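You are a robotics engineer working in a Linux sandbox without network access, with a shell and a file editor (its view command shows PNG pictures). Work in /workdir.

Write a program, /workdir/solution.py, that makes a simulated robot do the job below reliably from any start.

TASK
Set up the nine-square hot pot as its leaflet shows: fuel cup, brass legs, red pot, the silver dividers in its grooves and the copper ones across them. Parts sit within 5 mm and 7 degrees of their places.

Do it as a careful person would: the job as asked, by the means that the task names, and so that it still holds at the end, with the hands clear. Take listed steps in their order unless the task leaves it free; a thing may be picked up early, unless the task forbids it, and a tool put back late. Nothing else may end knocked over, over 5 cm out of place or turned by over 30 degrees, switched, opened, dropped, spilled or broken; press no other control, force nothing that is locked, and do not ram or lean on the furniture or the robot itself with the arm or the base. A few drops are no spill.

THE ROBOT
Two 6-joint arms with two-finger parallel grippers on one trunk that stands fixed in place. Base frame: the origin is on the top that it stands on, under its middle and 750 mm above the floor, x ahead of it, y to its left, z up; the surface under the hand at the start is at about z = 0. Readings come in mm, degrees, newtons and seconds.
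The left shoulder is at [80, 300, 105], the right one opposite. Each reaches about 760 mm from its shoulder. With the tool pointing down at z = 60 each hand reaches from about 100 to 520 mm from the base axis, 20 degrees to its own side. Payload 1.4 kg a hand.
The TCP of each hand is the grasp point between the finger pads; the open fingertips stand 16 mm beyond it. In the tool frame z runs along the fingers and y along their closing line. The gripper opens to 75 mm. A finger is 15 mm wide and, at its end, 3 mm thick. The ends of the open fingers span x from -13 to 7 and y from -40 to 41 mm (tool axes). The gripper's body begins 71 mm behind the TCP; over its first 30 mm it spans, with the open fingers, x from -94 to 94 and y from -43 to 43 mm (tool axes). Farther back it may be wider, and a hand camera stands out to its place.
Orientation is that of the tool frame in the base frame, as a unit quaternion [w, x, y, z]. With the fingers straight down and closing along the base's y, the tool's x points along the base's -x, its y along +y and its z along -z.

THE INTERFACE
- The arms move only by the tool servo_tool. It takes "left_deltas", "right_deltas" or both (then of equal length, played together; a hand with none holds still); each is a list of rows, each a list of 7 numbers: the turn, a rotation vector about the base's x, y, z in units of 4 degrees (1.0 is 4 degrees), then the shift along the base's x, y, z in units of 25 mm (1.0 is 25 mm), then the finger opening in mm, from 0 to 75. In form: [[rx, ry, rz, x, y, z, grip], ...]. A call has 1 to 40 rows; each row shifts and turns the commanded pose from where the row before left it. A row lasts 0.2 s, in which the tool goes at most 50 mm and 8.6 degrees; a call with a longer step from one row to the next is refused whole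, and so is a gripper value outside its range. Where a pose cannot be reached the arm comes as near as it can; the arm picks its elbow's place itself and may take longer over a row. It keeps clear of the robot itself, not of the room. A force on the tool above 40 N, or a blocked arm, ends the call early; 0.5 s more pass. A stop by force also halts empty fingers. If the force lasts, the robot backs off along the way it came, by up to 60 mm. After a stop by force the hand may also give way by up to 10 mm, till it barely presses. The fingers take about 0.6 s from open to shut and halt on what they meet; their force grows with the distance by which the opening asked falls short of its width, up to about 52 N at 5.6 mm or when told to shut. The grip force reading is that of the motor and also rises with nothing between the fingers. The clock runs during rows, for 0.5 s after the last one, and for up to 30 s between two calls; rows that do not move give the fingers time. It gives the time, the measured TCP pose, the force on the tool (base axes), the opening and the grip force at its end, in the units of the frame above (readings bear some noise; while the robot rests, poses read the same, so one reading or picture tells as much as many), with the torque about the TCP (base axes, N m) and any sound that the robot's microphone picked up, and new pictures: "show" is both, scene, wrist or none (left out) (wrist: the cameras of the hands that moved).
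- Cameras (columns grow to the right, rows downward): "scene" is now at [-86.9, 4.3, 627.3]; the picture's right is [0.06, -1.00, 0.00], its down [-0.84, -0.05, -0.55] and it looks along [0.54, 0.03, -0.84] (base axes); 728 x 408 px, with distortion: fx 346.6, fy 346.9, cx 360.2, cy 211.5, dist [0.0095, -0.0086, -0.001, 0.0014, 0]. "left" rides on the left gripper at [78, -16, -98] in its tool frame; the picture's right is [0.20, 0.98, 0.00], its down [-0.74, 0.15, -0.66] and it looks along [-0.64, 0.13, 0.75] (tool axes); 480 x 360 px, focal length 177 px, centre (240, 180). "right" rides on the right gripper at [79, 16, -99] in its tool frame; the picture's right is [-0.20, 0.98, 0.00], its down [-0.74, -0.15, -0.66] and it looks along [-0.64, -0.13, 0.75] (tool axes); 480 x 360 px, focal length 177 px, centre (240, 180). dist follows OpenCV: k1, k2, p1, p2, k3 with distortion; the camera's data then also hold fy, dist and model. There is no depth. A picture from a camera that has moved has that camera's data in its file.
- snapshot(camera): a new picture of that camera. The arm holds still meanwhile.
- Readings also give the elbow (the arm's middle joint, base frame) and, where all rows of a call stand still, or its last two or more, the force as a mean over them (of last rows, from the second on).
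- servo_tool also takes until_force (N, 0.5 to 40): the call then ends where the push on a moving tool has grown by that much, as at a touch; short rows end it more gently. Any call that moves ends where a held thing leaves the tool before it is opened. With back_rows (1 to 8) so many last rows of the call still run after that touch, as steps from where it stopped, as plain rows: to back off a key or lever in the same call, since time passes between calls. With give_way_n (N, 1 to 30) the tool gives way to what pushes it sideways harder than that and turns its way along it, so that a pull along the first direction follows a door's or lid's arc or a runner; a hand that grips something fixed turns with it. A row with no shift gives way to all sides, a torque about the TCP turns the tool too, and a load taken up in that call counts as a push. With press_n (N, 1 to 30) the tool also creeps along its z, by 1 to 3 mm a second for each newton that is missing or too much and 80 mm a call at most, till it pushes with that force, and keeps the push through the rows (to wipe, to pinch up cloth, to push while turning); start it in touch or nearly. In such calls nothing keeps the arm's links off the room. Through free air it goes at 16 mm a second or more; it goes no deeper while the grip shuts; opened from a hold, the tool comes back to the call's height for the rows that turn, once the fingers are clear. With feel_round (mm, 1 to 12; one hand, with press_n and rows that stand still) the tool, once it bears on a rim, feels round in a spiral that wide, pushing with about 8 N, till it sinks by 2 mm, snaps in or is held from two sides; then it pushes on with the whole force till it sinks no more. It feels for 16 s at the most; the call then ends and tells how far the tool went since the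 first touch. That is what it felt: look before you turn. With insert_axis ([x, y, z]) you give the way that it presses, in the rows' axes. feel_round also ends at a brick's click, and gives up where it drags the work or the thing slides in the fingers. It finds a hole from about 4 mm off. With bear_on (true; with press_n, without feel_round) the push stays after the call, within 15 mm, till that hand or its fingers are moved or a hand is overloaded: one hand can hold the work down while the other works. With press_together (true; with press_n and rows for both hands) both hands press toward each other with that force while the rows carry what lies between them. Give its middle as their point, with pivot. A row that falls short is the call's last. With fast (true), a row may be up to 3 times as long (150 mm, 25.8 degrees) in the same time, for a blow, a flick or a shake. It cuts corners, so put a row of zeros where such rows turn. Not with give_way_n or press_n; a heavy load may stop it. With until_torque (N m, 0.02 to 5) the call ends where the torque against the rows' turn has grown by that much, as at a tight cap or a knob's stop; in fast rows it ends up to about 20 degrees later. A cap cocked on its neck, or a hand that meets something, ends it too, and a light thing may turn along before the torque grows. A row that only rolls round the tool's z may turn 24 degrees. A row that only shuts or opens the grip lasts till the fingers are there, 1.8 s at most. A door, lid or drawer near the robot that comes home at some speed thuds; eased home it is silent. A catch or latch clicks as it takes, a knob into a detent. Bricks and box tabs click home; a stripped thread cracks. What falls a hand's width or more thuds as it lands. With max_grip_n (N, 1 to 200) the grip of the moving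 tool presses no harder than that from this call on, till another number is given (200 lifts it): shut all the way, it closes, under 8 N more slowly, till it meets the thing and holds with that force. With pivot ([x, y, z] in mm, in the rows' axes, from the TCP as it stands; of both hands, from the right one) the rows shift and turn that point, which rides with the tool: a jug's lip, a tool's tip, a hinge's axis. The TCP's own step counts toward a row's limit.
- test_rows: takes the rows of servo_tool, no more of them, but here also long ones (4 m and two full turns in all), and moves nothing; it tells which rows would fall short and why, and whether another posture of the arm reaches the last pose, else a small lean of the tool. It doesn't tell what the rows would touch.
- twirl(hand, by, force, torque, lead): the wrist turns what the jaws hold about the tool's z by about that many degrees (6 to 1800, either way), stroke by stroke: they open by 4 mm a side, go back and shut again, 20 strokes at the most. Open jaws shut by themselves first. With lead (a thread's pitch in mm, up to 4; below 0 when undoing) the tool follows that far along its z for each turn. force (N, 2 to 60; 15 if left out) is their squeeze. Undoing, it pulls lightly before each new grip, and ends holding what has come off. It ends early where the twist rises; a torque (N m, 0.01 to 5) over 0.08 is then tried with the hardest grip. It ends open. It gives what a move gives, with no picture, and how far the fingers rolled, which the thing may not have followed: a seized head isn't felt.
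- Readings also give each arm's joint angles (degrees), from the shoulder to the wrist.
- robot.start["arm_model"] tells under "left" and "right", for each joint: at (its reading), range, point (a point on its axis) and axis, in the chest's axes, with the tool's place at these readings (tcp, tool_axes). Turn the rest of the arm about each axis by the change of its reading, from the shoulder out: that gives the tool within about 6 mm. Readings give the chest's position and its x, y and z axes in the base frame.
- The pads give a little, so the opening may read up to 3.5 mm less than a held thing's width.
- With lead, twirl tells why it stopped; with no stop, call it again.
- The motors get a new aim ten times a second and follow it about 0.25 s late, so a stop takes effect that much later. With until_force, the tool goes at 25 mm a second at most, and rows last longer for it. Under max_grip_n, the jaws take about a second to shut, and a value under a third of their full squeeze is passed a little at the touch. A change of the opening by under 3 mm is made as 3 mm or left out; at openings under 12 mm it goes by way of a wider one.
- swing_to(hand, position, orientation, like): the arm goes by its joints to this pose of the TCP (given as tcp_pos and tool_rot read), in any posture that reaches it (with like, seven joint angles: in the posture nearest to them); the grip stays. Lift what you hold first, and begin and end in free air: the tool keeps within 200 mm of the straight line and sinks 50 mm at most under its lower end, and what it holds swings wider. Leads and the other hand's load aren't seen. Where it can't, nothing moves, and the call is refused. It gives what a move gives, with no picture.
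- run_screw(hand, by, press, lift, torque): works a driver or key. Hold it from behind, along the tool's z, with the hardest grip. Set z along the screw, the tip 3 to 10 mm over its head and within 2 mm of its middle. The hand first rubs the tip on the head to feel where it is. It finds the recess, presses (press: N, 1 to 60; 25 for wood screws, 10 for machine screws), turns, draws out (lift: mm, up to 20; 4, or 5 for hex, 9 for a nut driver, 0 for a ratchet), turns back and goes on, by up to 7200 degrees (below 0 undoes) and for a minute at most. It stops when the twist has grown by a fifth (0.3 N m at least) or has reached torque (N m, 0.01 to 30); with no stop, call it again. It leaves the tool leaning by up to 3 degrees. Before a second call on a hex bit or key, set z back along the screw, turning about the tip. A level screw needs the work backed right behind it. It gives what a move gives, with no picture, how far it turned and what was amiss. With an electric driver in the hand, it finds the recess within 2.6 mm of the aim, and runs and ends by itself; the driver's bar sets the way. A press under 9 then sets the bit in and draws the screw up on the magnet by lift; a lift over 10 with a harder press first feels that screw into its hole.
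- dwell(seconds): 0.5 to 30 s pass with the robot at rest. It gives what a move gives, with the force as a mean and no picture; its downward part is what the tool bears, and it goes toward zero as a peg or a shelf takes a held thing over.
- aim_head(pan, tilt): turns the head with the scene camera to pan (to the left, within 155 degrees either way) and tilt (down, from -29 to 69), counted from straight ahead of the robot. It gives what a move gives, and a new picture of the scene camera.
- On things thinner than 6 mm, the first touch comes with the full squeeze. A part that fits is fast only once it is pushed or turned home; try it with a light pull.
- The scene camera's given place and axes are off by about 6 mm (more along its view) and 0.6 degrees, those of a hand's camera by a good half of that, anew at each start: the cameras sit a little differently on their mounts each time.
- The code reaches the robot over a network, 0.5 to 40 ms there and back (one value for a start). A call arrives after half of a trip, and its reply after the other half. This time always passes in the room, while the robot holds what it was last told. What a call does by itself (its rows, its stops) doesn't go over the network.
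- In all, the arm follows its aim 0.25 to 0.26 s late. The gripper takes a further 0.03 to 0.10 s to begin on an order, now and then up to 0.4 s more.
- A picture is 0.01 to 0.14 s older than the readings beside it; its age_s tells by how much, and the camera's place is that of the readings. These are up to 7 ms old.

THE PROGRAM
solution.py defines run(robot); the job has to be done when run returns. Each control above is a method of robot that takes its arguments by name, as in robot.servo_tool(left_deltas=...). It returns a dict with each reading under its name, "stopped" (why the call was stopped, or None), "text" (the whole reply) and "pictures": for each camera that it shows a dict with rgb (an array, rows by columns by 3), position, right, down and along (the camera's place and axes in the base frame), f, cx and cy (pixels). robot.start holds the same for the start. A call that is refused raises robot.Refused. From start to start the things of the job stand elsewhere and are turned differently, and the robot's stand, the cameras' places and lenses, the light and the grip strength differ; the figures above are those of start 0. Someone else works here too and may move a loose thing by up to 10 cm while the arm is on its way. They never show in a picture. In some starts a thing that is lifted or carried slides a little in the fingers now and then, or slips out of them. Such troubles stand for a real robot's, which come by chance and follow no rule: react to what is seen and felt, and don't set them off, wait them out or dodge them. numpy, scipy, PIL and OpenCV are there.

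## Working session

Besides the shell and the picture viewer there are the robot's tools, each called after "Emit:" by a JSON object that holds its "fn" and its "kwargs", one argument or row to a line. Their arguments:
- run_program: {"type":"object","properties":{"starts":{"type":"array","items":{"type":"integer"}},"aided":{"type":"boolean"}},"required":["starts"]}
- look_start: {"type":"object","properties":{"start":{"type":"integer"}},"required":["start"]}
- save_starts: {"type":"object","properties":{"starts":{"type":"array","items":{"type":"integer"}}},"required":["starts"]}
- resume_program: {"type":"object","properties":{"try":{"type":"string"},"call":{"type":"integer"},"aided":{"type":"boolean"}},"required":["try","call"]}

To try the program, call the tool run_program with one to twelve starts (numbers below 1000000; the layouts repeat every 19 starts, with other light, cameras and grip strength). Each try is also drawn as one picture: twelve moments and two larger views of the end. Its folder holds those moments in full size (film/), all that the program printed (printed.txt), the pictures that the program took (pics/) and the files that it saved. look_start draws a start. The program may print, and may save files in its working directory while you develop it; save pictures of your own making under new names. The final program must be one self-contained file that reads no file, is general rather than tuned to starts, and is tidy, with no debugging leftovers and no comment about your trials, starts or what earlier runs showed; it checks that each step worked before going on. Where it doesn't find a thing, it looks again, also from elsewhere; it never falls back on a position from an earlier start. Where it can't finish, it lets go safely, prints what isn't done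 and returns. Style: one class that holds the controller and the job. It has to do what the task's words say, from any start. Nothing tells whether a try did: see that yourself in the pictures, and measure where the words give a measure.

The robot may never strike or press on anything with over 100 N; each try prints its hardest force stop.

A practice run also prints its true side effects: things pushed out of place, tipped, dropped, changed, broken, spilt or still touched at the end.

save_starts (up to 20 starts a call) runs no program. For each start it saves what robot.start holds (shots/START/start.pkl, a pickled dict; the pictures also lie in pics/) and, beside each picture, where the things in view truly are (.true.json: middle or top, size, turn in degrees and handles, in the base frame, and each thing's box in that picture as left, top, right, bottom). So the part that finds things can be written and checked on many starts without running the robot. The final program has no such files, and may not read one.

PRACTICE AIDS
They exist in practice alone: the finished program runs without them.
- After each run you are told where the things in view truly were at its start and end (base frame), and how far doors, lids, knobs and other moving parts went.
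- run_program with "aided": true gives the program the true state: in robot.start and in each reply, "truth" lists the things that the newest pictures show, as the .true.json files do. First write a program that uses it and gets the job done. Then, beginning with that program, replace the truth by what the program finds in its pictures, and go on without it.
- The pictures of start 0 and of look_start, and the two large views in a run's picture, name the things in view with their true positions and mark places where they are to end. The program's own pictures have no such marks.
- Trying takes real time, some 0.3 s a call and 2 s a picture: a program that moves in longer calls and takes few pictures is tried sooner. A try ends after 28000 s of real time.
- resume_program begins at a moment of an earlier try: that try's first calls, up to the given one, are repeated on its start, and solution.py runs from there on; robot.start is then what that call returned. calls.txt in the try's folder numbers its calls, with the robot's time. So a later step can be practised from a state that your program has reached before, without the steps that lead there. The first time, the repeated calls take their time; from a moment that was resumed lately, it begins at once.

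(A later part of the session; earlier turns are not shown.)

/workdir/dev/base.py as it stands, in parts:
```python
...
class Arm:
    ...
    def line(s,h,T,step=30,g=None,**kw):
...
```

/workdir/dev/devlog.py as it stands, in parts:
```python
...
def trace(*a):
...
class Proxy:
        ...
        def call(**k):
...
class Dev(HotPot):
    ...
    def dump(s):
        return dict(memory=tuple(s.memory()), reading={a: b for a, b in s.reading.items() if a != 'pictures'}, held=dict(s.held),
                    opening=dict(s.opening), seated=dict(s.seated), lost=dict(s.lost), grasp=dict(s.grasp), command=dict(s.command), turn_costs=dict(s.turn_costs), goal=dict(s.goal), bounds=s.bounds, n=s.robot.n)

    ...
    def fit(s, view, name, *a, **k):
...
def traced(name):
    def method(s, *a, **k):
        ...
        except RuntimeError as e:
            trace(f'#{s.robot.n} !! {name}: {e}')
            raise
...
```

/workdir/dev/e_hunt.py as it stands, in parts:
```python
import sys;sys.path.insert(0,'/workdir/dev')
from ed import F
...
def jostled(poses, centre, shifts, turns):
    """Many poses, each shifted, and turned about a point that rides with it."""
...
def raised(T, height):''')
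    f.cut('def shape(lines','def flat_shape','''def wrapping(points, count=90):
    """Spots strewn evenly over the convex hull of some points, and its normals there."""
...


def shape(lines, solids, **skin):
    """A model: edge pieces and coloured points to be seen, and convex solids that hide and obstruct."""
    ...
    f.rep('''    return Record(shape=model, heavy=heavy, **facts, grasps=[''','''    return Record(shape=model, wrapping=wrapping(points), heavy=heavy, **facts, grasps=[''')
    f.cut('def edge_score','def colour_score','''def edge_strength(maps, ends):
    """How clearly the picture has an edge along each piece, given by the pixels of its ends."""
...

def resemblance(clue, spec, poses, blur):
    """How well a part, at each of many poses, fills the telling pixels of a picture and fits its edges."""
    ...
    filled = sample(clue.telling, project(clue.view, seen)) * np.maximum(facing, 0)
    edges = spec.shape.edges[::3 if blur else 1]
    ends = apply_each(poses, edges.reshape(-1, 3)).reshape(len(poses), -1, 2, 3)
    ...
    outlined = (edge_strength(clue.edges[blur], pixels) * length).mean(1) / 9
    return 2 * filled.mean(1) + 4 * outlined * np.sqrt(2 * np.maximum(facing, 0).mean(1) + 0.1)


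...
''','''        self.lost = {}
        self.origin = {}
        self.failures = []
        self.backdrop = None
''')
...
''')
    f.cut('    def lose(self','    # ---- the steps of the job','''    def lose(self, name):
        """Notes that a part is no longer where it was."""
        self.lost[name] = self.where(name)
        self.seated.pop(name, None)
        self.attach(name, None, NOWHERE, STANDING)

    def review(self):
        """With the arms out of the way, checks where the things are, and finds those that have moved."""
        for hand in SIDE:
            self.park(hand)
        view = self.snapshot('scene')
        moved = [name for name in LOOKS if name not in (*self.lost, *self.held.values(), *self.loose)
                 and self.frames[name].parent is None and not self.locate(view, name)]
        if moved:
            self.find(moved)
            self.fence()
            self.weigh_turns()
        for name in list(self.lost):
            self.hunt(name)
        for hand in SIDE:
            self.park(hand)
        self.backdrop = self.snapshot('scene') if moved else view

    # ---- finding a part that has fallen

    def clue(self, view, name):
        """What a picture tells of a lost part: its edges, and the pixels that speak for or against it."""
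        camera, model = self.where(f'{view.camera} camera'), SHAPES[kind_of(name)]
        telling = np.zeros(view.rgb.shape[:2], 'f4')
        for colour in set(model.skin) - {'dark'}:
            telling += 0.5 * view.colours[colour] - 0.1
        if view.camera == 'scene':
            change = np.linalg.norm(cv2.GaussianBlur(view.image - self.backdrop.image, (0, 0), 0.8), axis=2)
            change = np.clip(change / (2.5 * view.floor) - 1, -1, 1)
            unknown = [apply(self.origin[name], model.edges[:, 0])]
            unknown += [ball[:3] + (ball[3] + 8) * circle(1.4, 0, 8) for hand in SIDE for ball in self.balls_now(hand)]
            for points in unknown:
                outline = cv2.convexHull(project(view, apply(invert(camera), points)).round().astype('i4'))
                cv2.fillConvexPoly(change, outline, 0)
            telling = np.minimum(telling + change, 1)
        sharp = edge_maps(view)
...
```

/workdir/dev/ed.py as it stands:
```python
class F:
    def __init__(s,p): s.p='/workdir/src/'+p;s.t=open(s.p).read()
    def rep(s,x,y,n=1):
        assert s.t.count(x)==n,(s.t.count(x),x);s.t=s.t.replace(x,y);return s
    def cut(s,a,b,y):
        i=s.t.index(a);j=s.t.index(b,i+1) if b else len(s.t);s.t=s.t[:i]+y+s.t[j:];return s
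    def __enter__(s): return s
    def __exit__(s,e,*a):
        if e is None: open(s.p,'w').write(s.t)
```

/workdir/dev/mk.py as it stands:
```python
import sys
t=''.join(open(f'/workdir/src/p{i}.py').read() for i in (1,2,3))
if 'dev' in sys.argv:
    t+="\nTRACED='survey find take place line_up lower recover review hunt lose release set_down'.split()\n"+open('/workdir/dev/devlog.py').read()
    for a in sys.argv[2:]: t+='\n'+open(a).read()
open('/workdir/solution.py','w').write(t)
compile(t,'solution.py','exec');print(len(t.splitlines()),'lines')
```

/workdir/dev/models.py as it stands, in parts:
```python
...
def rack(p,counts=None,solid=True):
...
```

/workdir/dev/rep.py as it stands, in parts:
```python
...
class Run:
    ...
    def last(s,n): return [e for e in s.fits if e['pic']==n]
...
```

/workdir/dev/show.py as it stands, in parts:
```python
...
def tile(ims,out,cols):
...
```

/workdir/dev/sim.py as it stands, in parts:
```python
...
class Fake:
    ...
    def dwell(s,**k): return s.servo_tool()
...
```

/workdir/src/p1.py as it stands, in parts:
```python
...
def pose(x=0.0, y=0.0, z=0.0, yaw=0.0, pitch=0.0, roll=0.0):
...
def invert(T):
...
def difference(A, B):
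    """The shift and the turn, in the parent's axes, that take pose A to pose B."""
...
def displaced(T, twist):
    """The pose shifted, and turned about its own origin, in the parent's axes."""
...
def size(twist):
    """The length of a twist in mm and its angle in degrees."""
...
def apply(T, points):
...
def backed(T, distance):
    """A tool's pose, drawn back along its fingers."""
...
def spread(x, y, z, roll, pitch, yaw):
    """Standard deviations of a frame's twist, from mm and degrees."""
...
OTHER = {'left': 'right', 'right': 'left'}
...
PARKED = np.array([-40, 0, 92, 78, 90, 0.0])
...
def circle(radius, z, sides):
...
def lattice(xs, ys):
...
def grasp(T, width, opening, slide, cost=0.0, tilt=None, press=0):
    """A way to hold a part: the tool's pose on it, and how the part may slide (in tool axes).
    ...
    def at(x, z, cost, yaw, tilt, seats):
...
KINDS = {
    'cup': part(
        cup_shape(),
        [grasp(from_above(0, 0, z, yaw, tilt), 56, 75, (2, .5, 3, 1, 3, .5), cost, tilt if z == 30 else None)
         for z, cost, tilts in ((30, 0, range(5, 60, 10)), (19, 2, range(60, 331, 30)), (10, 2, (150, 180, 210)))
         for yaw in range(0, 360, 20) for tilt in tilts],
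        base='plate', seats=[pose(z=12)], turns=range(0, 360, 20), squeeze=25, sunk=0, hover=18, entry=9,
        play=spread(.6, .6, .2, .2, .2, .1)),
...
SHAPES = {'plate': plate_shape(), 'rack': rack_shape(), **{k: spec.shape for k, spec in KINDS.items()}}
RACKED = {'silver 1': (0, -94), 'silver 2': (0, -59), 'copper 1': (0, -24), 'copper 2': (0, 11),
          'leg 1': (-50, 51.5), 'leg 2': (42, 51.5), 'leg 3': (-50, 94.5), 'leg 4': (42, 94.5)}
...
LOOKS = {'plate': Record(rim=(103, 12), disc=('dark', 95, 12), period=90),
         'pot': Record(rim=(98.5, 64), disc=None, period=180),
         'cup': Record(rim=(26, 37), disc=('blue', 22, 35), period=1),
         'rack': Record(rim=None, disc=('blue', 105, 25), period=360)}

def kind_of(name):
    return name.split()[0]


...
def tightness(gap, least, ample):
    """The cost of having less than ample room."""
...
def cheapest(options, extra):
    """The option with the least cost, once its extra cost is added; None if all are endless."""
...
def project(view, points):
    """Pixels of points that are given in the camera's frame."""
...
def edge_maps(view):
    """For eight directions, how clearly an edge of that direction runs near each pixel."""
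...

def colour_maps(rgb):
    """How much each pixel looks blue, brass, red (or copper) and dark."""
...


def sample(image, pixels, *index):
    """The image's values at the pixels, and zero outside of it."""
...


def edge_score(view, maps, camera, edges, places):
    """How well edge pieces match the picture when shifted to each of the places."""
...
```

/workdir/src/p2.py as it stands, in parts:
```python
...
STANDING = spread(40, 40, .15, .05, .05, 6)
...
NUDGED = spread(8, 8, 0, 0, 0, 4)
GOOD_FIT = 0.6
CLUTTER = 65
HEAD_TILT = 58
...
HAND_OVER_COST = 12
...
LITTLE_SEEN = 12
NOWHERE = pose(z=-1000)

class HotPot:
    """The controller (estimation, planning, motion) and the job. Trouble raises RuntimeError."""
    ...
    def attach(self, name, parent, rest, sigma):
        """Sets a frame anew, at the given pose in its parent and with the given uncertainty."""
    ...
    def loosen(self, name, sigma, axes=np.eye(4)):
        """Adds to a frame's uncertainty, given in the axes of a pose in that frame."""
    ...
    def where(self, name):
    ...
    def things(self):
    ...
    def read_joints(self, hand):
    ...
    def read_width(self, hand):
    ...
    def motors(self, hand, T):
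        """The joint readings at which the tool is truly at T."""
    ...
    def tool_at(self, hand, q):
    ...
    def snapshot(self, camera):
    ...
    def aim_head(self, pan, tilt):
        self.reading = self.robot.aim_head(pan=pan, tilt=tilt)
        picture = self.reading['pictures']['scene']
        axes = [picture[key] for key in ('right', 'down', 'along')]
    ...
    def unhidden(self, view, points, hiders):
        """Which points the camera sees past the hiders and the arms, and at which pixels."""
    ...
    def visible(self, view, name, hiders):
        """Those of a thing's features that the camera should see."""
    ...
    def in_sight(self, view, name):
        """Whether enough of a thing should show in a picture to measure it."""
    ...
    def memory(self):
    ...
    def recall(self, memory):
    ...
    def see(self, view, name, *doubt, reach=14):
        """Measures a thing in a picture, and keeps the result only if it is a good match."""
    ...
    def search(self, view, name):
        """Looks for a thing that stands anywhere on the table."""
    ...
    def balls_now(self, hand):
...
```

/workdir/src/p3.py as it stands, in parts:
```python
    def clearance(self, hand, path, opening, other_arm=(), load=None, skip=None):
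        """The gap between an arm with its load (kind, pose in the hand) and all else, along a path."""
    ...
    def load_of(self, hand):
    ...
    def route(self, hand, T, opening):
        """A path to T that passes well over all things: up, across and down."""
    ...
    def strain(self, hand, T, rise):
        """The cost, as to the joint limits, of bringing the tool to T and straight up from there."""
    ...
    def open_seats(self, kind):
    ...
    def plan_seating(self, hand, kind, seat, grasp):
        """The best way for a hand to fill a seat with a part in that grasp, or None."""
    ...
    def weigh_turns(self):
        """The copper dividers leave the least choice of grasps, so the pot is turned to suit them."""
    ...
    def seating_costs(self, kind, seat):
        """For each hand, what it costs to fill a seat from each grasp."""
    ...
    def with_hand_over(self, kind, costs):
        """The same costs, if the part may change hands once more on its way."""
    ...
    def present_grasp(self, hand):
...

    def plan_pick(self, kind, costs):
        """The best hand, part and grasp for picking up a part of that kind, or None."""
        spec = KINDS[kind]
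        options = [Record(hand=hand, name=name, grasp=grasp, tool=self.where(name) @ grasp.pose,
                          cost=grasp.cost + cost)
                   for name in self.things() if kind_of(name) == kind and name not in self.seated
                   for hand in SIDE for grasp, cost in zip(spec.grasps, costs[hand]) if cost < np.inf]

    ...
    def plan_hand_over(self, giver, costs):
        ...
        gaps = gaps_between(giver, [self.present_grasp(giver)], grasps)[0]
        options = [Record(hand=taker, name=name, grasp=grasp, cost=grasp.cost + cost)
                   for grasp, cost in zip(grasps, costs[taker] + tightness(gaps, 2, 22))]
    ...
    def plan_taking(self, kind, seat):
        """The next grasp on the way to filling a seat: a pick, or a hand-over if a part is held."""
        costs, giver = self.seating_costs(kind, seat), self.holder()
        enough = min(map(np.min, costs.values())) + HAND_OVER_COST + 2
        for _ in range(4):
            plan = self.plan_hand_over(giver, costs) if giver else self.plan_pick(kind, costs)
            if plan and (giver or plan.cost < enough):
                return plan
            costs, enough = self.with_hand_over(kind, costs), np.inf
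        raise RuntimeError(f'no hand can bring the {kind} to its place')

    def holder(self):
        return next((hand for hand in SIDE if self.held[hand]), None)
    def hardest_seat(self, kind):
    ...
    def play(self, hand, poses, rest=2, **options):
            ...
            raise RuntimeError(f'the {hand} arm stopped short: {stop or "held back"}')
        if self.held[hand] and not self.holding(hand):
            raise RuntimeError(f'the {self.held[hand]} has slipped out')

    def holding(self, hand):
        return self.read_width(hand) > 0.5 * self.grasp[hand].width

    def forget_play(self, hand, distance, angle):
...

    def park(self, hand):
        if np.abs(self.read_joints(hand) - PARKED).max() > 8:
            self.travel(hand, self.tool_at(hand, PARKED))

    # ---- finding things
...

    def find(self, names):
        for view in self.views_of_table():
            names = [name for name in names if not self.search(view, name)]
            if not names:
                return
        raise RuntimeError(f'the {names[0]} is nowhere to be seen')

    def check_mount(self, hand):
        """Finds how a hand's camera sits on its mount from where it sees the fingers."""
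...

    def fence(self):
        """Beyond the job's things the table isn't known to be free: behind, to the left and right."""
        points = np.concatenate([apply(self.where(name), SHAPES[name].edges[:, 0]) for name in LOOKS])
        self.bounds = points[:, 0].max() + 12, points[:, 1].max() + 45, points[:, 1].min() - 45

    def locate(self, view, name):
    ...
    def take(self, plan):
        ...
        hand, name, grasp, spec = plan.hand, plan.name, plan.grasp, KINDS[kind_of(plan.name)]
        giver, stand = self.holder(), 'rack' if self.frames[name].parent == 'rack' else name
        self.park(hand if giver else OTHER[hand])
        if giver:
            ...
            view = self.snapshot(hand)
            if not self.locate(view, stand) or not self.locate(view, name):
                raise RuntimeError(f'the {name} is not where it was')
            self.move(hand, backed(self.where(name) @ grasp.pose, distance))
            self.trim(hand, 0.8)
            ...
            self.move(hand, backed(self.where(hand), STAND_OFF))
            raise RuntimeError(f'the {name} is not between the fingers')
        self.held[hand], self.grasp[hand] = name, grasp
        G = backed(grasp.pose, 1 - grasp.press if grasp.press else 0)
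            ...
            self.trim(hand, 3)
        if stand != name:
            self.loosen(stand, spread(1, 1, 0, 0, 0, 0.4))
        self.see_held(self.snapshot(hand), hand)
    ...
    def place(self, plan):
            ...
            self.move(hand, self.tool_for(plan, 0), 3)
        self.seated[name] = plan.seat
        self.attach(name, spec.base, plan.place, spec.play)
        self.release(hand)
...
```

```bash
cd /workdir; python - <<'E'
t=open('dev/e_hunt.py').read()
i=t.index("    f.cut('    def lose(self'")
t=t[:i].replace("        self.origin = {}\n","")
open('dev/e_hunt.py','w').write(t)
E
python dev/e_hunt.py; cat > dev/e_hunt2.py <<'E'
import sys;sys.path.insert(0,'/workdir/dev')
from ed import F
with F('p1.py') as f:
    f.rep("turns=range(0, 360, 20), squeeze=25","turns=range(0, 360, 10), squeeze=25")
    f.rep('''def resemblance(''','''def cells(points):
    """The pixels of points on a map of the table that has 2 mm to a pixel."""
    return (points[..., :2] + [100, 700]) / 2


def resemblance(''')
with F('p2.py') as f:
    f.rep("GOOD_FIT = 0.6\n","UNSETTLED = spread(3, 3, 3, 3, 3, 3)\nGOOD_FIT = 0.6\n")
    f.rep("        self.failures = []\n","        self.loose = set()\n        self.plan, self.failures = None, []\n")
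    f.rep("        self.reading = self.robot.aim_head(pan=pan, tilt=tilt)\n","        self.reading, self.backdrop = self.robot.aim_head(pan=pan, tilt=tilt), None\n")
    f.rep("NOWHERE =","MOST_TROUBLES = 14\nNOWHERE =")
with F('p3.py') as f:
    f.rep('''        options = [Record(hand=hand, name=name, grasp=grasp, tool=self.where(name) @ grasp.pose,
                          cost=grasp.cost + cost)''','''        options = [Record(hand=hand, name=name, grasp=grasp, tool=self.where(name) @ grasp.pose,
                          cost=grasp.cost + cost)''')
    f.rep('''    def plan_pick(self, kind, costs):
        """The best hand, part and grasp for picking up a part of that kind, or None."""
        spec = KINDS[kind]
''','''    def plan_pick(self, names, costs):
        """The best hand, part and grasp for picking up one of some like parts, or None."""
        spec = KINDS[kind_of(names[0])]
''')
    f.rep('''                   for name in self.things() if kind_of(name) == kind and name not in self.seated
                   for hand in SIDE for grasp''','''                   for name in names for hand in SIDE for grasp''')
    f.cut('''        costs, giver = self.seating_costs(kind, seat), self.holder()''','''    def holder(''','''        direct, giver = self.seating_costs(kind, seat), self.holder()
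        waiting = [name for name in self.things() if kind_of(name) == kind and name not in self.seated]
        for names in filter(None, ([name for name in waiting if name in self.loose], waiting)):
            costs, enough = direct, min(map(np.min, direct.values())) + HAND_OVER_COST + 2
            for _ in range(4):
                plan = self.plan_hand_over(giver, costs) if giver else self.plan_pick(names, costs)
                if plan and (giver or plan.cost < enough):
                    return plan
                costs, enough = self.with_hand_over(kind, costs), np.inf
        raise RuntimeError(f'no hand can bring the {kind} to its place')

''')
    f.rep('''        if self.held[hand] and not self.holding(hand):
            raise RuntimeError(f'the {self.held[hand]} has slipped out')

    def holding(self, hand):
        return self.read_width(hand) > 0.5 * self.grasp[hand].width
''','''        if any(map(self.emptied, SIDE)):
            raise RuntimeError('a part has slipped out')

    def emptied(self, hand):
        return self.held[hand] is not None and self.read_width(hand) < 0.5 * self.grasp[hand].width
''')
    f.rep('''    def park(self, hand):
        if np.abs(self.read_joints(hand) - PARKED).max() > 8:
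            self.travel(hand, self.tool_at(hand, PARKED))
''','''    def park(self, *hands):
        for hand in hands:
            if np.abs(self.read_joints(hand) - PARKED).max() > 8:
                self.travel(hand, self.tool_at(hand, PARKED))
''')
    f.rep('''        for hand in SIDE:
            self.park(hand)
        yield''','''        self.park(*SIDE)
        yield''')
    f.cut('    def lose(self','    # ---- the steps of the job','''    def lose(self, name):
        """Notes that a part is no longer where it was."""
        self.lost[name] = self.where(name)
        self.seated.pop(name, None)
        self.attach(name, None, NOWHERE, STANDING)

    def seat_under(self, name):
        """The seat that a part is found to sit in, with the exact place there; or None."""
        spec = KINDS[kind_of(name)]
        for (seat, place), turn in itertools.product(enumerate(spec.seats), spec.turns):
            place = place @ pose(yaw=turn)
            error = difference(self.where(spec.base) @ place, self.where(name))
            if size(error)[0] < 4.5 and np.degrees(np.abs(error[3:])).max() < 5.5:
                return seat, place
        return None

    def verify(self, view, name):
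        """Measures a seated part with an open mind, and notes it as lost if it isn't in its seat."""
        if self.in_sight(view, name):
            before = self.memory()
            good = self.see(view, name, name, UNSETTLED, reach=4) and self.seat_under(name)
            self.recall(before)
            if not good:
                self.lose(name)

    def inspect(self):
        """Looks at what has been built, for parts that have left their seats."""
        base = 'pot' if 'pot' in self.seated else 'plate'
        top = self.where(base)[:3, 3] + [0, 0, 60]
        view = self.gaze('left' if top[1] > 0 else 'right', top, 20)
        if self.locate(view, base):
            for name in list(self.seated):
                if base in (name, KINDS[kind_of(name)].base):
                    self.verify(view, name)

    def review(self):
        """With the arms out of the way, checks where the things are, and finds those that have moved."""
        self.park(*SIDE)
        view = self.snapshot('scene')
        moved = [name for name in LOOKS if self.frames[name].parent is None and name not in self.lost
                 and not self.locate(view, name)]
        for name in KINDS.keys() & moved:
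            self.lose(name)
        if moved or self.lost:
            for name in list(self.lost):
                if name not in LOOKS or not self.search(view, name):
                    self.hunt(name)
                del self.lost[name]
            self.find([name for name in moved if name not in KINDS])
            self.fence()
            self.weigh_turns()
            self.park(*SIDE)
            view = self.snapshot('scene')
        self.backdrop = Record(image=view.image, places={name: self.where(name) for name in self.things()})

    # ---- finding a part that has fallen

    def clue(self, view, name):
        """What a picture tells of a lost part: its edges, and the pixels that speak for or against it."""
        camera, model = self.where(f'{view.camera} camera'), SHAPES[kind_of(name)]
        telling = np.zeros(view.rgb.shape[:2], 'f4')
        for colour in model.skin.keys() - {'dark'}:
            telling += 0.5 * view.colours[colour] - 0.1
        if view.camera == 'scene' and self.backdrop:
            change = np.linalg.norm(cv2.GaussianBlur(view.image - self.backdrop.image, (0, 0), 0.8), axis=2)
            change = np.clip(change / (2.5 * view.floor) - 1, -1, 1)
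            back = invert(camera)
            blind = [apply(back @ self.backdrop.places[name], model.edges[:, 0])]
            blind += [apply(back, ball[:3]) + circle(1.2 * ball[3] + 8, 0, 12)
                      for hand in SIDE for ball in self.balls_now(hand)]
            for points in blind:
                cv2.fillConvexPoly(change, cv2.convexHull(project(view, points).round().astype('i4')), 0)
            telling = np.minimum(telling + change, 1)
        sharp = edge_maps(view)
        edges = {blur: np.array([cv2.GaussianBlur(m, (0, 0), blur) for m in sharp]) * blur ** 0.5
                 for blur in (2, 4)}
        return Record(view=view, camera=camera, edges={0: sharp, **edges},
                      telling=cv2.GaussianBlur(telling, (0, 0), 1))

    def relief(self):
        """Maps of the height of the known things over the table, one taken low and one taken high."""
        heights = np.zeros((700, 400), 'f4')
        solids = [apply(self.where(name), points) for name in self.things() if name not in self.held.values()
                  for points in SHAPES[kind_of(name)].solids]
        for points in sorted(solids, key=lambda points: points[:, 2].max()):
            outline = cv2.convexHull(cells(points).round().astype('i4'))
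            cv2.fillConvexPoly(heights, outline, max(0, points[:, 2].max()))
        return cv2.erode(heights, np.ones((5, 5))), cv2.dilate(heights, np.ones((7, 7)))

    def resting_poses(self, name, heights, count=60000):
        """Random poses in which a lost part lies on the table or on the things near where it was."""
        spec, random = KINDS[kind_of(name)], self.random
        centre = spec.shape.centre
        poses = np.array([pose(roll=roll) for roll in (0, 90, 90, 180, 270, 270)])[random.integers(6, size=count)]
        poses = jostled(poses, centre, 0, random.uniform(-np.pi, np.pi, (count, 1)) * [0, 0, 1])
        shifts = random.normal(size=(count, 3)) * random.choice([50, 130], (count, 1))
        tilts = random.normal(size=(count, 3)) * random.choice([0, 0, 0.15, 0.3, 0.6], (count, 1)) * [1, 1, 0]
        poses = jostled(poses, centre, apply(self.lost[name], centre) - centre + shifts, tilts)
        points = apply_each(poses, spec.wrapping[0])
        depths = np.sort(sample(heights, cells(points)) - points[..., 2])
        rise = depths[np.arange(count), random.choice([-1, -15], count)]
        poses[:, 2, 3] += np.maximum(rise, -points[..., 2].min(1))
        return poses

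    def snug_poses(self, name):
        """The poses in which a lost part would be where it was, in a seat, or in a slot of the rack."""
        spec = KINDS[kind_of(name)]
        poses = [self.lost[name]] + ([self.backdrop.places[name]] if self.backdrop else [])
        poses += [self.where(spec.base) @ seat @ pose(yaw=turn) for seat in spec.seats for turn in spec.turns]
        return np.array(poses + [self.where('rack') @ pose(x, y, 8) for x in range(-60, 61, 10)
                                 for y in sorted({y for _, y in RACKED.values()})])

    def best_guess(self, name, clues, refuted):
        """The pose at which a lost part rests on something and best explains the pictures."""
        spec, (low, high), random = KINDS[kind_of(name)], self.relief(), self.random
        model = spec.shape
        twins = [apply(self.where(other), model.centre) for other in self.things() if kind_of(other) == kind_of(name)]

        def merit(poses, blur):
            points, centres = apply_each(poses, model.edges[::2, 0]), apply_each(poses, model.centre[None])[:, 0]
            sunk = (sample(low, cells(points)) - points[..., 2]).max(1)
            afloat = (points[..., 2] - sample(high, cells(points))).min(1)
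            score = sum(resemblance(clue, spec, poses, blur) for clue in clues) / math.sqrt(len(clues))
            score -= 0.1 * (cdist(centres, np.reshape(refuted, (-1, 3))) < 40).sum(1)
            score -= (cdist(centres, twins) < 8).any(1)
            return score - 0.02 * (np.clip(sunk - 1, 0, 20) + np.maximum(afloat - 1, 0))

        def merits(poses, blur):
            return np.concatenate([merit(chunk, blur) for chunk in np.array_split(poses, len(poses) // 500 + 1)])

        poses, snug = self.resting_poses(name, low), self.snug_poses(name)
        for keep, blur, step in ((600, 4, 9), (400, 4, 6), (300, 2, 5), (200, 2, 4), (120, 2, 3), (80, 2, 2),
                                 (60, 0, 2), (40, 0, 1.5), (25, 0, 1), (15, 0, 0.7), (8, 0, 0.5)):
            poses = np.r_[poses, snug]
            poses = poses[np.argsort(-merits(poses, blur))[:keep]]
            for _ in range(3):
                tries = np.repeat(poses, 24, 0)
                for axis in range(3):
                    tries[axis + 1::24] = jostled(poses, model.centre, 0, np.pi * poses[:, :3, axis])
                steps = step * random.normal(size=(2, len(tries), 3)) * (random.random((2, len(tries), 3)) < 0.55)
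                steps[:, ::24] = 0
                tries = jostled(tries, model.centre, steps[0], steps[1] * 1.5 / model.radius)
                poses = tries[merits(tries, blur).reshape(-1, 24).argmax(1) + 24 * np.arange(len(poses))]
        return poses[merits(poses, 0).argmax()]

    def hunt(self, name):
        """Looks for a lost part from more and more sides, until two pictures agree on where it is."""
        centre, refuted, sightings = SHAPES[kind_of(name)].centre, [], []
        self.park(*SIDE)
        clues = [self.clue(self.snapshot('scene'), name)]
        T = self.best_guess(name, clues, refuted)
        for roll, lean, turn in ((0, 0, 0), (70, 22, 0), (-70, -22, 0), (0, 0, 1), (40, -25, 0), (-40, 25, 0),
                                 (60, 15, 1), (-60, -15, 1)):
            point = np.clip(apply(T, centre), (150, -560, 30), (540, 560, 200))
            hand = 'left' if (point[1] > 0) != (turn and abs(point[1]) < 120) else 'right'
            view = self.gaze(OTHER[hand] if self.held[hand] else hand, point, roll, lean)
            for other in LOOKS:
                self.see(view, other)
            clues.append(self.clue(view, name))
            T = self.best_guess(name, clues, refuted)
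            self.attach(name, None, T, np.zeros(6))
            if self.see(view, name, name, UNSETTLED, pose(*centre), reach=3):
                sightings.append(apply(self.where(name), centre))
                if (cdist(sightings[-1:], sightings) < 10).sum() > 1:
                    break
            else:
                refuted.append(apply(T, centre))
            self.attach(name, None, NOWHERE, STANDING)
        else:
            raise RuntimeError(f'the {name} is nowhere to be seen')
        found = self.seat_under(name)
        if found and found[0] in self.open_seats(kind_of(name)):
            self.note_seated(name, *found)
        else:
            self.loose.add(name)

''')
    f.rep('''    def find(self, names):
        for view in self.views_of_table():
            names = [name for name in names if not self.search(view, name)]
            if not names:
                return
        raise RuntimeError(f'the {names[0]} is nowhere to be seen')
''','''    def find(self, names):
        views = self.views_of_table()
        while names:
            view = next(views, None)
            if view is None:
                raise RuntimeError(f'the {names[0]} is nowhere to be seen')
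            names = [name for name in names if not self.search(view, name)]
''')
    f.rep('''        points = np.concatenate([apply(self.where(name), SHAPES[name].edges[:, 0]) for name in LOOKS])
        self.bounds = points[:, 0].max() + 12, points[:, 1].max() + 45, points[:, 1].min() - 45
''','''        points = np.concatenate([apply(self.where(name), SHAPES[kind_of(name)].edges[:, 0])
                                 for name in self.things() if name not in self.held.values()])
        bounds = points[:, 0].max() + 12, points[:, 1].max() + 45, points[:, 1].min() - 45
        self.bounds = max(bounds[0], old[0]), max(bounds[1], old[1]), min(bounds[2], old[2])
''')
    f.rep("    def fence(self):","    def fence(self, old=(0, 0, 0)):")
    f.rep("            self.fence()\n            self.weigh_turns()","            self.fence(self.bounds)\n            self.weigh_turns()")
    f.rep('''        giver, stand = self.holder(), 'rack' if self.frames[name].parent == 'rack' else name
''','''        giver, racked = self.holder(), self.frames[name].parent == 'rack'
''')
    f.rep('''            if not self.locate(view, stand) or not self.locate(view, name):
                raise RuntimeError(f'the {name} is not where it was')
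''','''            if racked and not self.locate(view, 'rack'):
                raise RuntimeError('the rack is not where it was')
            if not self.locate(view, name):
                if not giver:
                    self.lose(name)
                raise RuntimeError(f'the {name} is not where it was')
''')
    f.rep('''            raise RuntimeError(f'the {name} is not between the fingers')
''','''            if not giver:
                self.lose(name)
            raise RuntimeError(f'the {name} is not between the fingers')
        self.loose.discard(name)
''')
    f.rep('''        if stand != name:
            self.loosen(stand, spread(1, 1, 0, 0, 0, 0.4))''','''        if racked:
            self.loosen('rack', spread(1, 1, 0, 0, 0, 0.4))''')
    f.rep('''        for _ in range(4):
            self.line_up(plan)
            if self.lower(plan):
                break
            self.move(hand, self.tool_for(plan, spec.hover), 8)
''','''        exact = plan.place
        for x, y in ((0, 0), (0, 0), (1.5, 1.2), (-1.5, -1.2), (1.5, -1.2), (-1.5, 1.2)):
            plan.place = exact @ pose(x, y)
            self.line_up(plan)
            if self.lower(plan):
                break
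            self.move(hand, self.tool_for(plan, spec.hover), 8)
''')
    f.cut('''        self.seated[name] = plan.seat
''',None,'''        self.note_seated(name, plan.seat, exact)
        self.release(hand)
        view = self.snapshot(hand)
        self.locate(view, spec.base)
        self.verify(view, name)
        if name in self.lost:
            raise RuntimeError(f'the {name} is not seen in its seat')
        self.see(view, name)

    def note_seated(self, name, seat, place):
        spec = KINDS[kind_of(name)]
        self.seated[name] = seat
        self.attach(name, spec.base, place, spec.play)

    def fill(self, kind):
        """Brings one part of a kind to its seat."""
        seat = self.hardest_seat(kind)
        while seat in self.open_seats(kind):
            hand = self.holder()
            seating = hand and self.plan_seating(hand, kind, seat, self.present_grasp(hand))
            self.plan = seating or self.plan_taking(kind, seat)
            (self.place if seating else self.take)(self.plan)
            self.plan = None

    def recover(self):
        """After trouble: waits till all is at rest, notes what has been lost, and gets the hands clear."""
        self.reading = self.robot.dwell(seconds=3)
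        for hand in filter(self.emptied, SIDE):
            self.lose(self.held[hand])
            self.held[hand] = self.plan = None
            self.attach(f'{hand} sag', f'{hand} joints', pose(), np.zeros(6))
            self.goal[hand] = self.command[hand]
        if self.plan and self.plan.tool is not None:
            self.failures.append((self.plan.hand, self.plan.tool))
        self.plan = None
        for hand in SIDE:
            q, width = self.read_joints(hand), self.read_width(hand)
            if self.clearance(hand, [q], width, self.balls_now(OTHER[hand]), self.load_of(hand))[0] < 8:
                T = self.where(hand)
                self.move(hand, raised(T, 40) if self.held[hand] else backed(T, 40), 8)

    def set_down(self, hand):
        """Lets go of the held part on a free spot of the table."""
        name = self.held[hand]
        points = apply(self.where(name), SHAPES[kind_of(name)].edges[:, 0])
        lowered = pose(*-points.mean(0)[:2], -points[:, 2].min()) @ self.where(hand)
        spots = [Record(tool=pose(*spot) @ lowered) for spot in lattice(range(160, 521, 30), range(-420, 421, 30))]
        for spot in spots:
            spot.cost = self.strain(hand, spot.tool, 30)
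        spot = cheapest(spots, lambda spot: tightness(self.clearance(
            hand, [self.motors(hand, raised(spot.tool, 9))], 30, load=self.load_of(hand))[0], 5, 9))
        if spot:
            self.travel(hand, raised(spot.tool, 30))
            self.move(hand, spot.tool, 4)
            self.attach(name, None, self.where(name), UNSETTLED)
            self.release(hand)

    def advance(self):
        """Does the next step of the job; tells if there is none left."""
        self.review()
        kinds = [kind for kind in KINDS if self.open_seats(kind)]
        if kinds:
            self.fill(kind_of(self.held[self.holder()]) if self.holder() else kinds[0])
            return False
        self.inspect()
        self.park(*SIDE)
        return not self.lost

    def attempt(self, step):
        """Runs a step; gives its result, or None if it ran into trouble."""
        try:
            return step() or False
        except (RuntimeError, np.linalg.LinAlgError, self.robot.Refused) as trouble:
            print(f'Trouble: {trouble}.')
            return None

    def run(self):
        troubles = 0
        self.survey()
        self.weigh_turns()
        while troubles < MOST_TROUBLES:
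            done = self.attempt(self.advance)
            if done:
                print('The hot pot is set up.')
                return
            if done is None:
                troubles += 1
                self.attempt(self.recover)
        if self.holder():
            self.attempt(lambda: self.set_down(self.holder()))
        self.attempt(lambda: self.park(*SIDE))
        print('Not in place:', ', '.join(name for name in ('cup', 'pot', *RACKED) if name not in self.seated))


def run(robot):
    HotPot(robot).run()
''')
    f.rep("options = [Record(hand=taker, name=name, grasp=grasp, cost=grasp.cost + cost)","options = [Record(hand=taker, name=name, grasp=grasp, tool=None, cost=grasp.cost + cost)")
E
python dev/e_hunt2.py && python dev/mk.py
```

```text
1672 lines
```

```bash
cd /workdir; cat > dev/e_3.py <<'E'
import sys;sys.path.insert(0,'/workdir/dev')
from ed import F
with F('p3.py') as f:
    f.rep('''                if name not in LOOKS or not self.search(view, name):
                    self.hunt(name)
''','''                if not self.stands_free(view, name):
                    self.hunt(name)
''')
    f.rep('''    def clue(self, view, name):''','''    def stands_free(self, view, name):
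        """Whether a lost cup or pot is found upright on the bare table."""
        heights, before = self.relief()[0], self.memory()
        if name in LOOKS and self.search(view, name):
            if not sample(heights, cells(apply(self.where(name), KINDS[name].wrapping[0]))).any():
                return True
        self.recall(before)
        return False

    def clue(self, view, name):''')
    f.rep("points, centres = apply_each(poses, model.edges[::2, 0])","points, centres = apply_each(poses, thinned(model.edges, 50)[:, 0])")
with F('p1.py') as f:
    f.rep("edges = spec.shape.edges[::3 if blur else 1]","edges = thinned(spec.shape.edges, 45 if blur else 160)")
    f.rep('''def wrapping(''','''def thinned(items, count):
    return items[::math.ceil(len(items) / count)]


def wrapping(''')
E
python dev/e_3.py; cat > dev/x_drop.py <<'E'
DROP = dict(cup=.25, leg=.35, pot=.1, silver=.5, copper=.5)
_travel = Dev.travel
def travel(s, hand, T):
    if not hasattr(s, 'dropped'):
        s.dropped = set(); s.rnd = np.random.default_rng(int(abs(s.robot.start['left_tcp_pos'][0] * 10 + s.robot.start['right_tcp_pos'][1] * 1000)))
    name = s.held[hand]
    if name and name not in s.dropped:
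        s.dropped.add(name)
        if s.rnd.random() < DROP[kind_of(name)]:
            path = s.route(hand, T, s.read_width(hand))
            s.follow(hand, path[:max(2, int(len(path) * s.rnd.uniform(.1, .95)))], 28)
            trace('!! DROP', name, s.where(name)[:3, 3].round())
            s.opening[hand] = s.grasp[hand].width + 8
            s.play(hand, [displaced(s.goal[hand], np.r_[s.rnd.normal(size=2) * 4 * k, 0, 0, 0, 0]) for k in (1, 2)], rest=3)
            s.grip(hand, 0)
    _travel(s, hand, T)
Dev.travel = travel
E
cat >> dev/devlog.py <<'E'


def report(s, name):
    T = s.where(name)
    c = apply(T, SHAPES[kind_of(name)].centre)
    key = dict(cup='cup', leg='leg', pot='hot pot', silver='silver', copper='copper')[kind_of(name)]
    seen = [t for call in s.robot.calls[-6:] for t in call[3].get('truth') or [] if key in t['name']]
    t = min(seen, key=lambda t: np.linalg.norm(t['centre'] - c)) if seen else {}
    return f"{name} at {c.round()} tilt {math.degrees(math.acos(np.clip(T[2, 2], -1, 1))):.0f} true {t.get('centre')} tilt {t.get('tilt')} {'seated' if name in s.seated else ''}"


_hunt = Dev.hunt
def hunt(s, name):
    t = time.process_time()
    _hunt(s, name)
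    trace('!! found', report(s, name), f'cpu {time.process_time() - t:.0f}')
Dev.hunt = hunt
_guess = Dev.best_guess
def best_guess(s, name, clues, refuted):
    before = s.dump()
    T = _guess(s, name, clues, refuted)
    s.log.append(dict(kind='guess', name=name, before=before, T=T, refuted=list(refuted), clues=[(c.view.n, c.camera) for c in clues], backdrop=s.backdrop and (s.backdrop_n, s.backdrop.places)))
    trace('     guess', apply(T, SHAPES[kind_of(name)].centre).round(), T[2, :3].round(2).tolist())
    return T
Dev.best_guess = best_guess
_review = Dev.review
def review(s):
    _review(s)
    s.backdrop_n = max(c[0] for c in s.robot.calls if 'scene' in c[3]['pictures'])
Dev.review = review
E
sed -i "s/lost=dict(s.lost), grasp/lost=dict(s.lost), loose=set(s.loose), failures=list(s.failures), grasp/; s/trace(f'#{s.robot.n} !! {name}: {e}')/trace(f'#{s.robot.n} ! {name}: {e}')/" dev/devlog.py
sed -i "s/survey find take/survey inspect find take/" dev/mk.py
cat > dev/q.py <<'E'
exec(open('/workdir/dev/rep.py').read().split("if __name__")[0])
import time
R=Run('010_start12')
e=[e for e in R.log if e['kind']=='take'][-1];J=R.at(e['before']);J.backdrop=Record(image=R.view(325).image,places={n:J.where(n) for n in J.things()})
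e=[e for e in R.log if e['kind']=='hunt'][-1];J=R.at(e['before']);J.lost={k:pose(*v) for k,v in J.lost.items()}
name='copper 1';clues=[J.clue(R.view(338),name)]
t=time.time();T=J.best_guess(name,clues,[]);print(apply(T,SHAPES['copper'].centre),T[:3,:3],time.time()-t)
for n in (347,349):
    s=[e for e in R.log if e['kind']=='snap' and e['pic']==n][0];J=R.at(s['before']);J.lost={k:pose(*v) for k,v in J.lost.items()};v=R.view(n)
    for o in LOOKS: print(o,J.see(v,o),end=' ')
    clues.append(J.clue(v,name));t=time.time();T=J.best_guess(name,clues,[]);print(apply(T,SHAPES['copper'].centre),T[:3,:3],time.time()-t)
    J.attach(name,None,T,np.zeros(6));J.loosen(name,UNSETTLED,pose(*SHAPES['copper'].centre));print(vars(J.fit(v,name,3)),apply(J.where(name),SHAPES['copper'].centre))
E
python dev/q.py
```

```text
[ 298.1 -222.5   42.8] [[-0.   0.5  0.9]
 [-1.  -0.1  0.1]
 [ 0.1 -0.9  0.5]] 3.481839418411255
plate True pot True cup False rack True [ 307.3 -234.3   36.9] [[ 0.1 -0.5 -0.9]
 [-1.  -0.  -0.1]
 [ 0.   0.9 -0.5]] 5.773198843002319
{'share': np.float64(0.8275091983548715), 'amount': np.float64(58.449328232363555), 'surprise': 2.0811447823170863} [ 309.9 -234.4   32.1]
plate True pot True cup True rack True [ 307.4 -235.7   36.6] [[ 0.1 -0.6 -0.8]
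 [-1.  -0.1 -0.1]
 [ 0.   0.8 -0.6]] 7.959538459777832
{'share': np.float64(0.854450681151384), 'amount': np.float64(65.65270745628116), 'surprise': 3.1654062017926905} [ 303.1 -236.    39.7]
```

```bash
cd /workdir; cat > dev/q.py <<'E'
exec(open('/workdir/dev/rep.py').read().split("if __name__")[0])
import glob,collections
D=collections.defaultdict(list)
for d in sorted(glob.glob('/workdir/runs/010*')):
    R=Run(d)
    ns=sorted({e['pic'] for e in R.fits})
    for n in ns[10::4]:
        E=R.last(n);J=R.at(E[-1]['after']);v=R.view(n)
        r,g,b=cv2.GaussianBlur(v.rgb.astype('f4')+6,(0,0),.8).transpose(2,0,1)
        F=np.array([np.log(r/g),np.log(g/b),np.log(np.maximum(r,b)/np.median(r))])
        def add(key,P):
            ok,px=J.unhidden(v,P,J.things())
            if ok.sum()>5: D[key,v.camera=='scene'].append(np.array([sample(f,px[ok]) for f in F]).T)
        for name in J.things():
            k=kind_of(name);T=J.where(name)
            if k in('silver','copper'): add(k,apply(T,SHAPES['copper'].skin['red']*[1,1,1 if k=='copper' else -1]+[0,0,0 if k=='copper' else 52]))
            elif k=='leg': add(k,apply(T,SHAPES[k].skin['brass']))
            elif k=='rack': add(k,apply(T,SHAPES[k].skin['blue']))
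            elif k=='plate': add(k,apply(T,SHAPES[k].skin['dark']));add('table',apply(T,circle(130,0,30)))
            elif k=='pot': add('potred',apply(T,SHAPES[k].skin['red']));add('potin',apply(T,np.r_[circle(60,6.5,20),circle(95,40,30)]))
pickle.dump(dict(D),open('dev/col.pkl','wb'))
for k in sorted(D):
    A=np.concatenate(D[k]);print(k,len(A),*[np.round(np.percentile(A[:,i],[5,25,50,75,95]),2).tolist() for i in range(3)])
E
python dev/q.py
```

```text
('copper', False) 10583 [0.11, 0.3, 0.42, 0.52, 0.68] [-0.1, 0.11, 0.25, 0.4, 0.62] [-1.33, -0.92, -0.6, -0.24, 0.12]
('copper', True) 3461 [0.21, 0.36, 0.46, 0.56, 0.63] [0.03, 0.22, 0.35, 0.51, 0.74] [-1.61, -1.26, -0.92, -0.4, -0.15]
('leg', False) 6325 [-0.03, 0.14, 0.25, 0.31, 0.39] [-0.03, 0.27, 0.49, 0.84, 1.04] [-1.12, -0.59, -0.24, 0.01, 0.31]
('leg', True) 1657 [0.12, 0.24, 0.29, 0.34, 0.41] [0.36, 0.6, 0.76, 0.93, 1.09] [-1.28, -0.96, -0.66, -0.4, 0.0]
('plate', False) 1907 [-0.04, -0.02, 0.01, 0.05, 0.13] [-0.04, -0.01, 0.02, 0.06, 0.19] [-1.3, -0.98, -0.77, -0.58, -0.18]
('plate', True) 533 [-0.05, -0.01, 0.03, 0.07, 0.17] [-0.03, 0.01, 0.05, 0.1, 0.27] [-1.38, -1.16, -0.99, -0.76, -0.44]
('potin', False) 2183 [0.01, 0.03, 0.05, 0.07, 0.11] [0.1, 0.14, 0.17, 0.2, 0.25] [-0.67, -0.21, 0.09, 0.3, 0.5]
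('potin', True) 986 [0.01, 0.03, 0.05, 0.06, 0.12] [0.11, 0.14, 0.16, 0.19, 0.23] [-0.71, -0.3, -0.02, 0.13, 0.34]
('potred', False) 1429 [0.14, 0.27, 0.56, 0.85, 1.04] [0.16, 0.28, 0.32, 0.36, 0.43] [-0.47, -0.22, -0.07, 0.08, 0.27]
('potred', True) 563 [0.13, 0.23, 0.4, 0.65, 0.89] [0.17, 0.27, 0.31, 0.36, 0.43] [-0.5, -0.27, -0.13, 0.02, 0.18]
('rack', False) 5999 [-0.36, -0.27, -0.19, -0.09, 0.17] [-0.34, -0.29, -0.23, -0.15, 0.04] [-1.08, -0.5, -0.18, 0.07, 0.39]
('rack', True) 2171 [-0.26, -0.21, -0.16, -0.09, 0.07] [-0.26, -0.23, -0.18, -0.13, 0.02] [-1.1, -0.48, -0.19, 0.04, 0.25]
('silver', False) 7933 [-0.17, -0.07, 0.0, 0.05, 0.12] [-0.2, -0.09, 0.05, 0.13, 0.2] [-0.82, -0.47, -0.23, -0.05, 0.15]
('silver', True) 3325 [-0.24, -0.07, 0.01, 0.05, 0.13] [-0.25, -0.08, 0.04, 0.1, 0.16] [-1.1, -0.76, -0.36, -0.12, 0.12]
('table', False) 1849 [0.1, 0.13, 0.15, 0.18, 0.23] [0.18, 0.25, 0.28, 0.31, 0.35] [-0.11, 0.12, 0.28, 0.42, 0.63]
('table', True) 736 [0.11, 0.13, 0.15, 0.18, 0.22] [0.19, 0.25, 0.29, 0.31, 0.36] [-0.28, -0.03, 0.08, 0.2, 0.42]
```

```bash
cd /workdir; cat > dev/e_4.py <<'E'
import sys;sys.path.insert(0,'/workdir/dev')
from ed import F
with F('p1.py') as f:
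    f.cut('def colour_maps','def sample(','''def tints(rgb):
    """For each pixel, the logarithms of red over green, of green over blue, and of its brightness."""
    r, g, b = cv2.GaussianBlur(rgb.astype('f4') + 6, (0, 0), 0.8).transpose(2, 0, 1)
    return np.log([r / g, g / b, np.maximum(r, b) / np.median(r)])


def colour_maps(rgb):
    """How much each pixel looks blue, brass, red (or copper) and dark."""
    redder, greener, brighter = tints(rgb)
    maps = {'blue': (-redder - greener - 0.05) / 0.3, 'red': (redder - 0.35) / 0.2,
            'brass': (greener - np.abs(redder - 0.2) - 0.4) / 0.25, 'dark': (0.85 - np.exp(brighter)) / 0.3}
    return {colour: np.clip(values, 0, 1) for colour, values in maps.items()}


def metal_map(rgb, kind):
    """How much each pixel's colour speaks for or against the metal of a part, from -1 to 1."""
    values = np.moveaxis(tints(rgb), 0, -1)
    chance = {name: np.exp(-0.5 * np.square((values - mean) / sigma).sum(2)) / np.prod(sigma) + 0.3
              for name, (mean, sigma) in TINTS.items()}
    return np.clip(0.4 * np.log(chance.pop(kind) / np.max(list(chance.values()), 0)), -1, 1)


''')
    f.rep('''

def kind_of(name):''','''
# The mean and the spread of the tints of the metals, and of what they may lie on.
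TINTS = {'leg': ((.27, .72, -.4), (.08, .22, .5)), 'copper': ((.45, .33, -.6), (.13, .18, .5)),
         'silver': ((0, .04, -.3), (.07, .1, .4)), 'rack': ((-.19, -.22, -.2), (.08, .07, .5)),
         'plate': ((.01, .03, -.9), (.05, .06, .3)), 'table': ((.15, .28, .15), (.05, .06, .35)),
         'enamel': ((.05, .17, 0), (.04, .05, .4)), 'paint': ((.75, .33, -.1), (.2, .08, .3))}


def kind_of(name):''')
    f.rep("    return 2 * filled.mean(1) + 4 * outlined * np.sqrt(2 * np.maximum(facing, 0).mean(1) + 0.1)","    return 2 * filled.mean(1) + 4 * outlined * np.sqrt(np.maximum(facing, 0).mean(1) + 0.4)")
with F('p3.py') as f:
    f.cut('    def clue(self','    def relief(','''    def clue(self, view, name):
        """What a picture tells of a lost part: unexplained edges, and pixels that speak for or against it."""
        kind, camera = kind_of(name), self.where(f'{view.camera} camera')
        back, sharp = invert(camera), edge_maps(view)

        def blank(image, points):
            if apply(back, points)[:, 2].min() > 20:
                cv2.fillConvexPoly(image, cv2.convexHull(project(view, apply(back, points)).round().astype('i4')), 0)

        telling = (0.6 * metal_map(view.rgb, kind) if kind in TINTS else 0 * sharp[0]).astype('f4')
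        known = np.zeros_like(sharp)
        for other in self.things():
            T = self.where(other)
            if kind_of(other) == kind:
                blank(telling, apply(T, SHAPES[kind].edges[:, 0]))
            ends = project(view, apply(back @ T, self.visible(view, other, self.things())[0]))
            for (a, b), direction in zip(ends.round().astype(int).tolist(), directions(ends)):
                for near in (direction - 1, direction, direction - 7):
                    cv2.line(known[near], a, b, 1, 3)
        sharp = np.where(known > 0, np.minimum(sharp, 0.25 * sharp), sharp)
        if view.camera == 'scene' and self.backdrop:
            change = np.linalg.norm(cv2.GaussianBlur(view.image - self.backdrop.image, (0, 0), 0.8), axis=2)
            change = np.clip(change / (2.5 * view.floor) - 1, -1, 1)
            blank(change, apply(self.backdrop.places[name], SHAPES[kind].edges[:, 0]))
            for ball in np.concatenate([self.balls_now(hand) for hand in SIDE]):
                blank(change, ball[:3] + circle(1.2 * ball[3] + 8, 0, 12) @ back[:3, :3])
            telling += change
        edges = {blur: np.array([cv2.GaussianBlur(m, (0, 0), blur) for m in sharp]) * blur ** 0.5
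                 for blur in (2, 4)}
        return Record(view=view, camera=camera, edges={0: sharp, **edges}, telling=telling)

''')
with F('p1.py') as f:
    f.cut('def edge_strength','def edge_score','''def directions(ends):
    """Which of the eight directions each edge piece has, given the pixels of its ends."""
    along = ends[..., 1, :] - ends[..., 0, :]
    return np.rint(np.arctan2(along[..., 1], along[..., 0]) * 8 / np.pi).astype(int) % 8


def edge_strength(maps, ends):
    return sample(maps, ends.mean(-2), directions(ends))


''')
E
python dev/e_4.py; cat > dev/q.py <<'E'
exec(open('/workdir/dev/rep.py').read().split("if __name__")[0])
import time
R=Run('010_start12')
e=[e for e in R.log if e['kind']=='take'][-1];J=R.at(e['before']);J.backdrop=Record(image=R.view(325).image,places={n:J.where(n) for n in J.things()})
e=[e for e in R.log if e['kind']=='hunt'][-1];J=R.at(e['before']);J.lost={k:pose(*v) for k,v in J.lost.items()}
name='copper 1';clues=[J.clue(R.view(338),name)]
t=time.time();T=J.best_guess(name,clues,[]);print(apply(T,SHAPES['copper'].centre),T[2,:3],time.time()-t)
for n in (347,349):
    s=[e for e in R.log if e['kind']=='snap' and e['pic']==n][0];J=R.at(s['before']);J.lost={k:pose(*v) for k,v in J.lost.items()};v=R.view(n)
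    for o in LOOKS: print(o,J.see(v,o),end=' ')
    clues.append(J.clue(v,name));t=time.time();T=J.best_guess(name,clues,[]);print(apply(T,SHAPES['copper'].centre),T[2,:3],time.time()-t)
    J.attach(name,None,T,np.zeros(6));J.loosen(name,UNSETTLED,pose(*SHAPES['copper'].centre));print(vars(J.fit(v,name,3)),apply(J.where(name),SHAPES['copper'].centre))
g=lambda a:np.dstack([np.clip(128+120*a,0,255).astype('uint8')]*3)
tile([g(c.telling) for c in clues[:2]]+[g(3*c.edges[0].max(0)-1) for c in clues[:2]],'dev/a.png',2)
E
python dev/q.py
```

```text
[ 135.6 -638.5   43.2] [ 0.2 -0.3 -0.9] 3.4911229610443115
plate True pot True cup False rack True [ 301.3 -224.9   49. ] [ 0.  -0.1  1. ] 6.098194122314453
{'share': np.float64(0.7655260464965439), 'amount': np.float64(59.81911443096328), 'surprise': 1.2520586646779701} [ 301.9 -226.5   46.7]
plate True pot True cup True rack True [ 316.3 -232.2   35.8] [ 0.  -0.1  1. ] 8.334028244018555
{'share': np.float64(0.8559379757596263), 'amount': np.float64(36.901142978393345), 'surprise': 0.9222734276989349} [ 317.3 -233.1   37. ]
```

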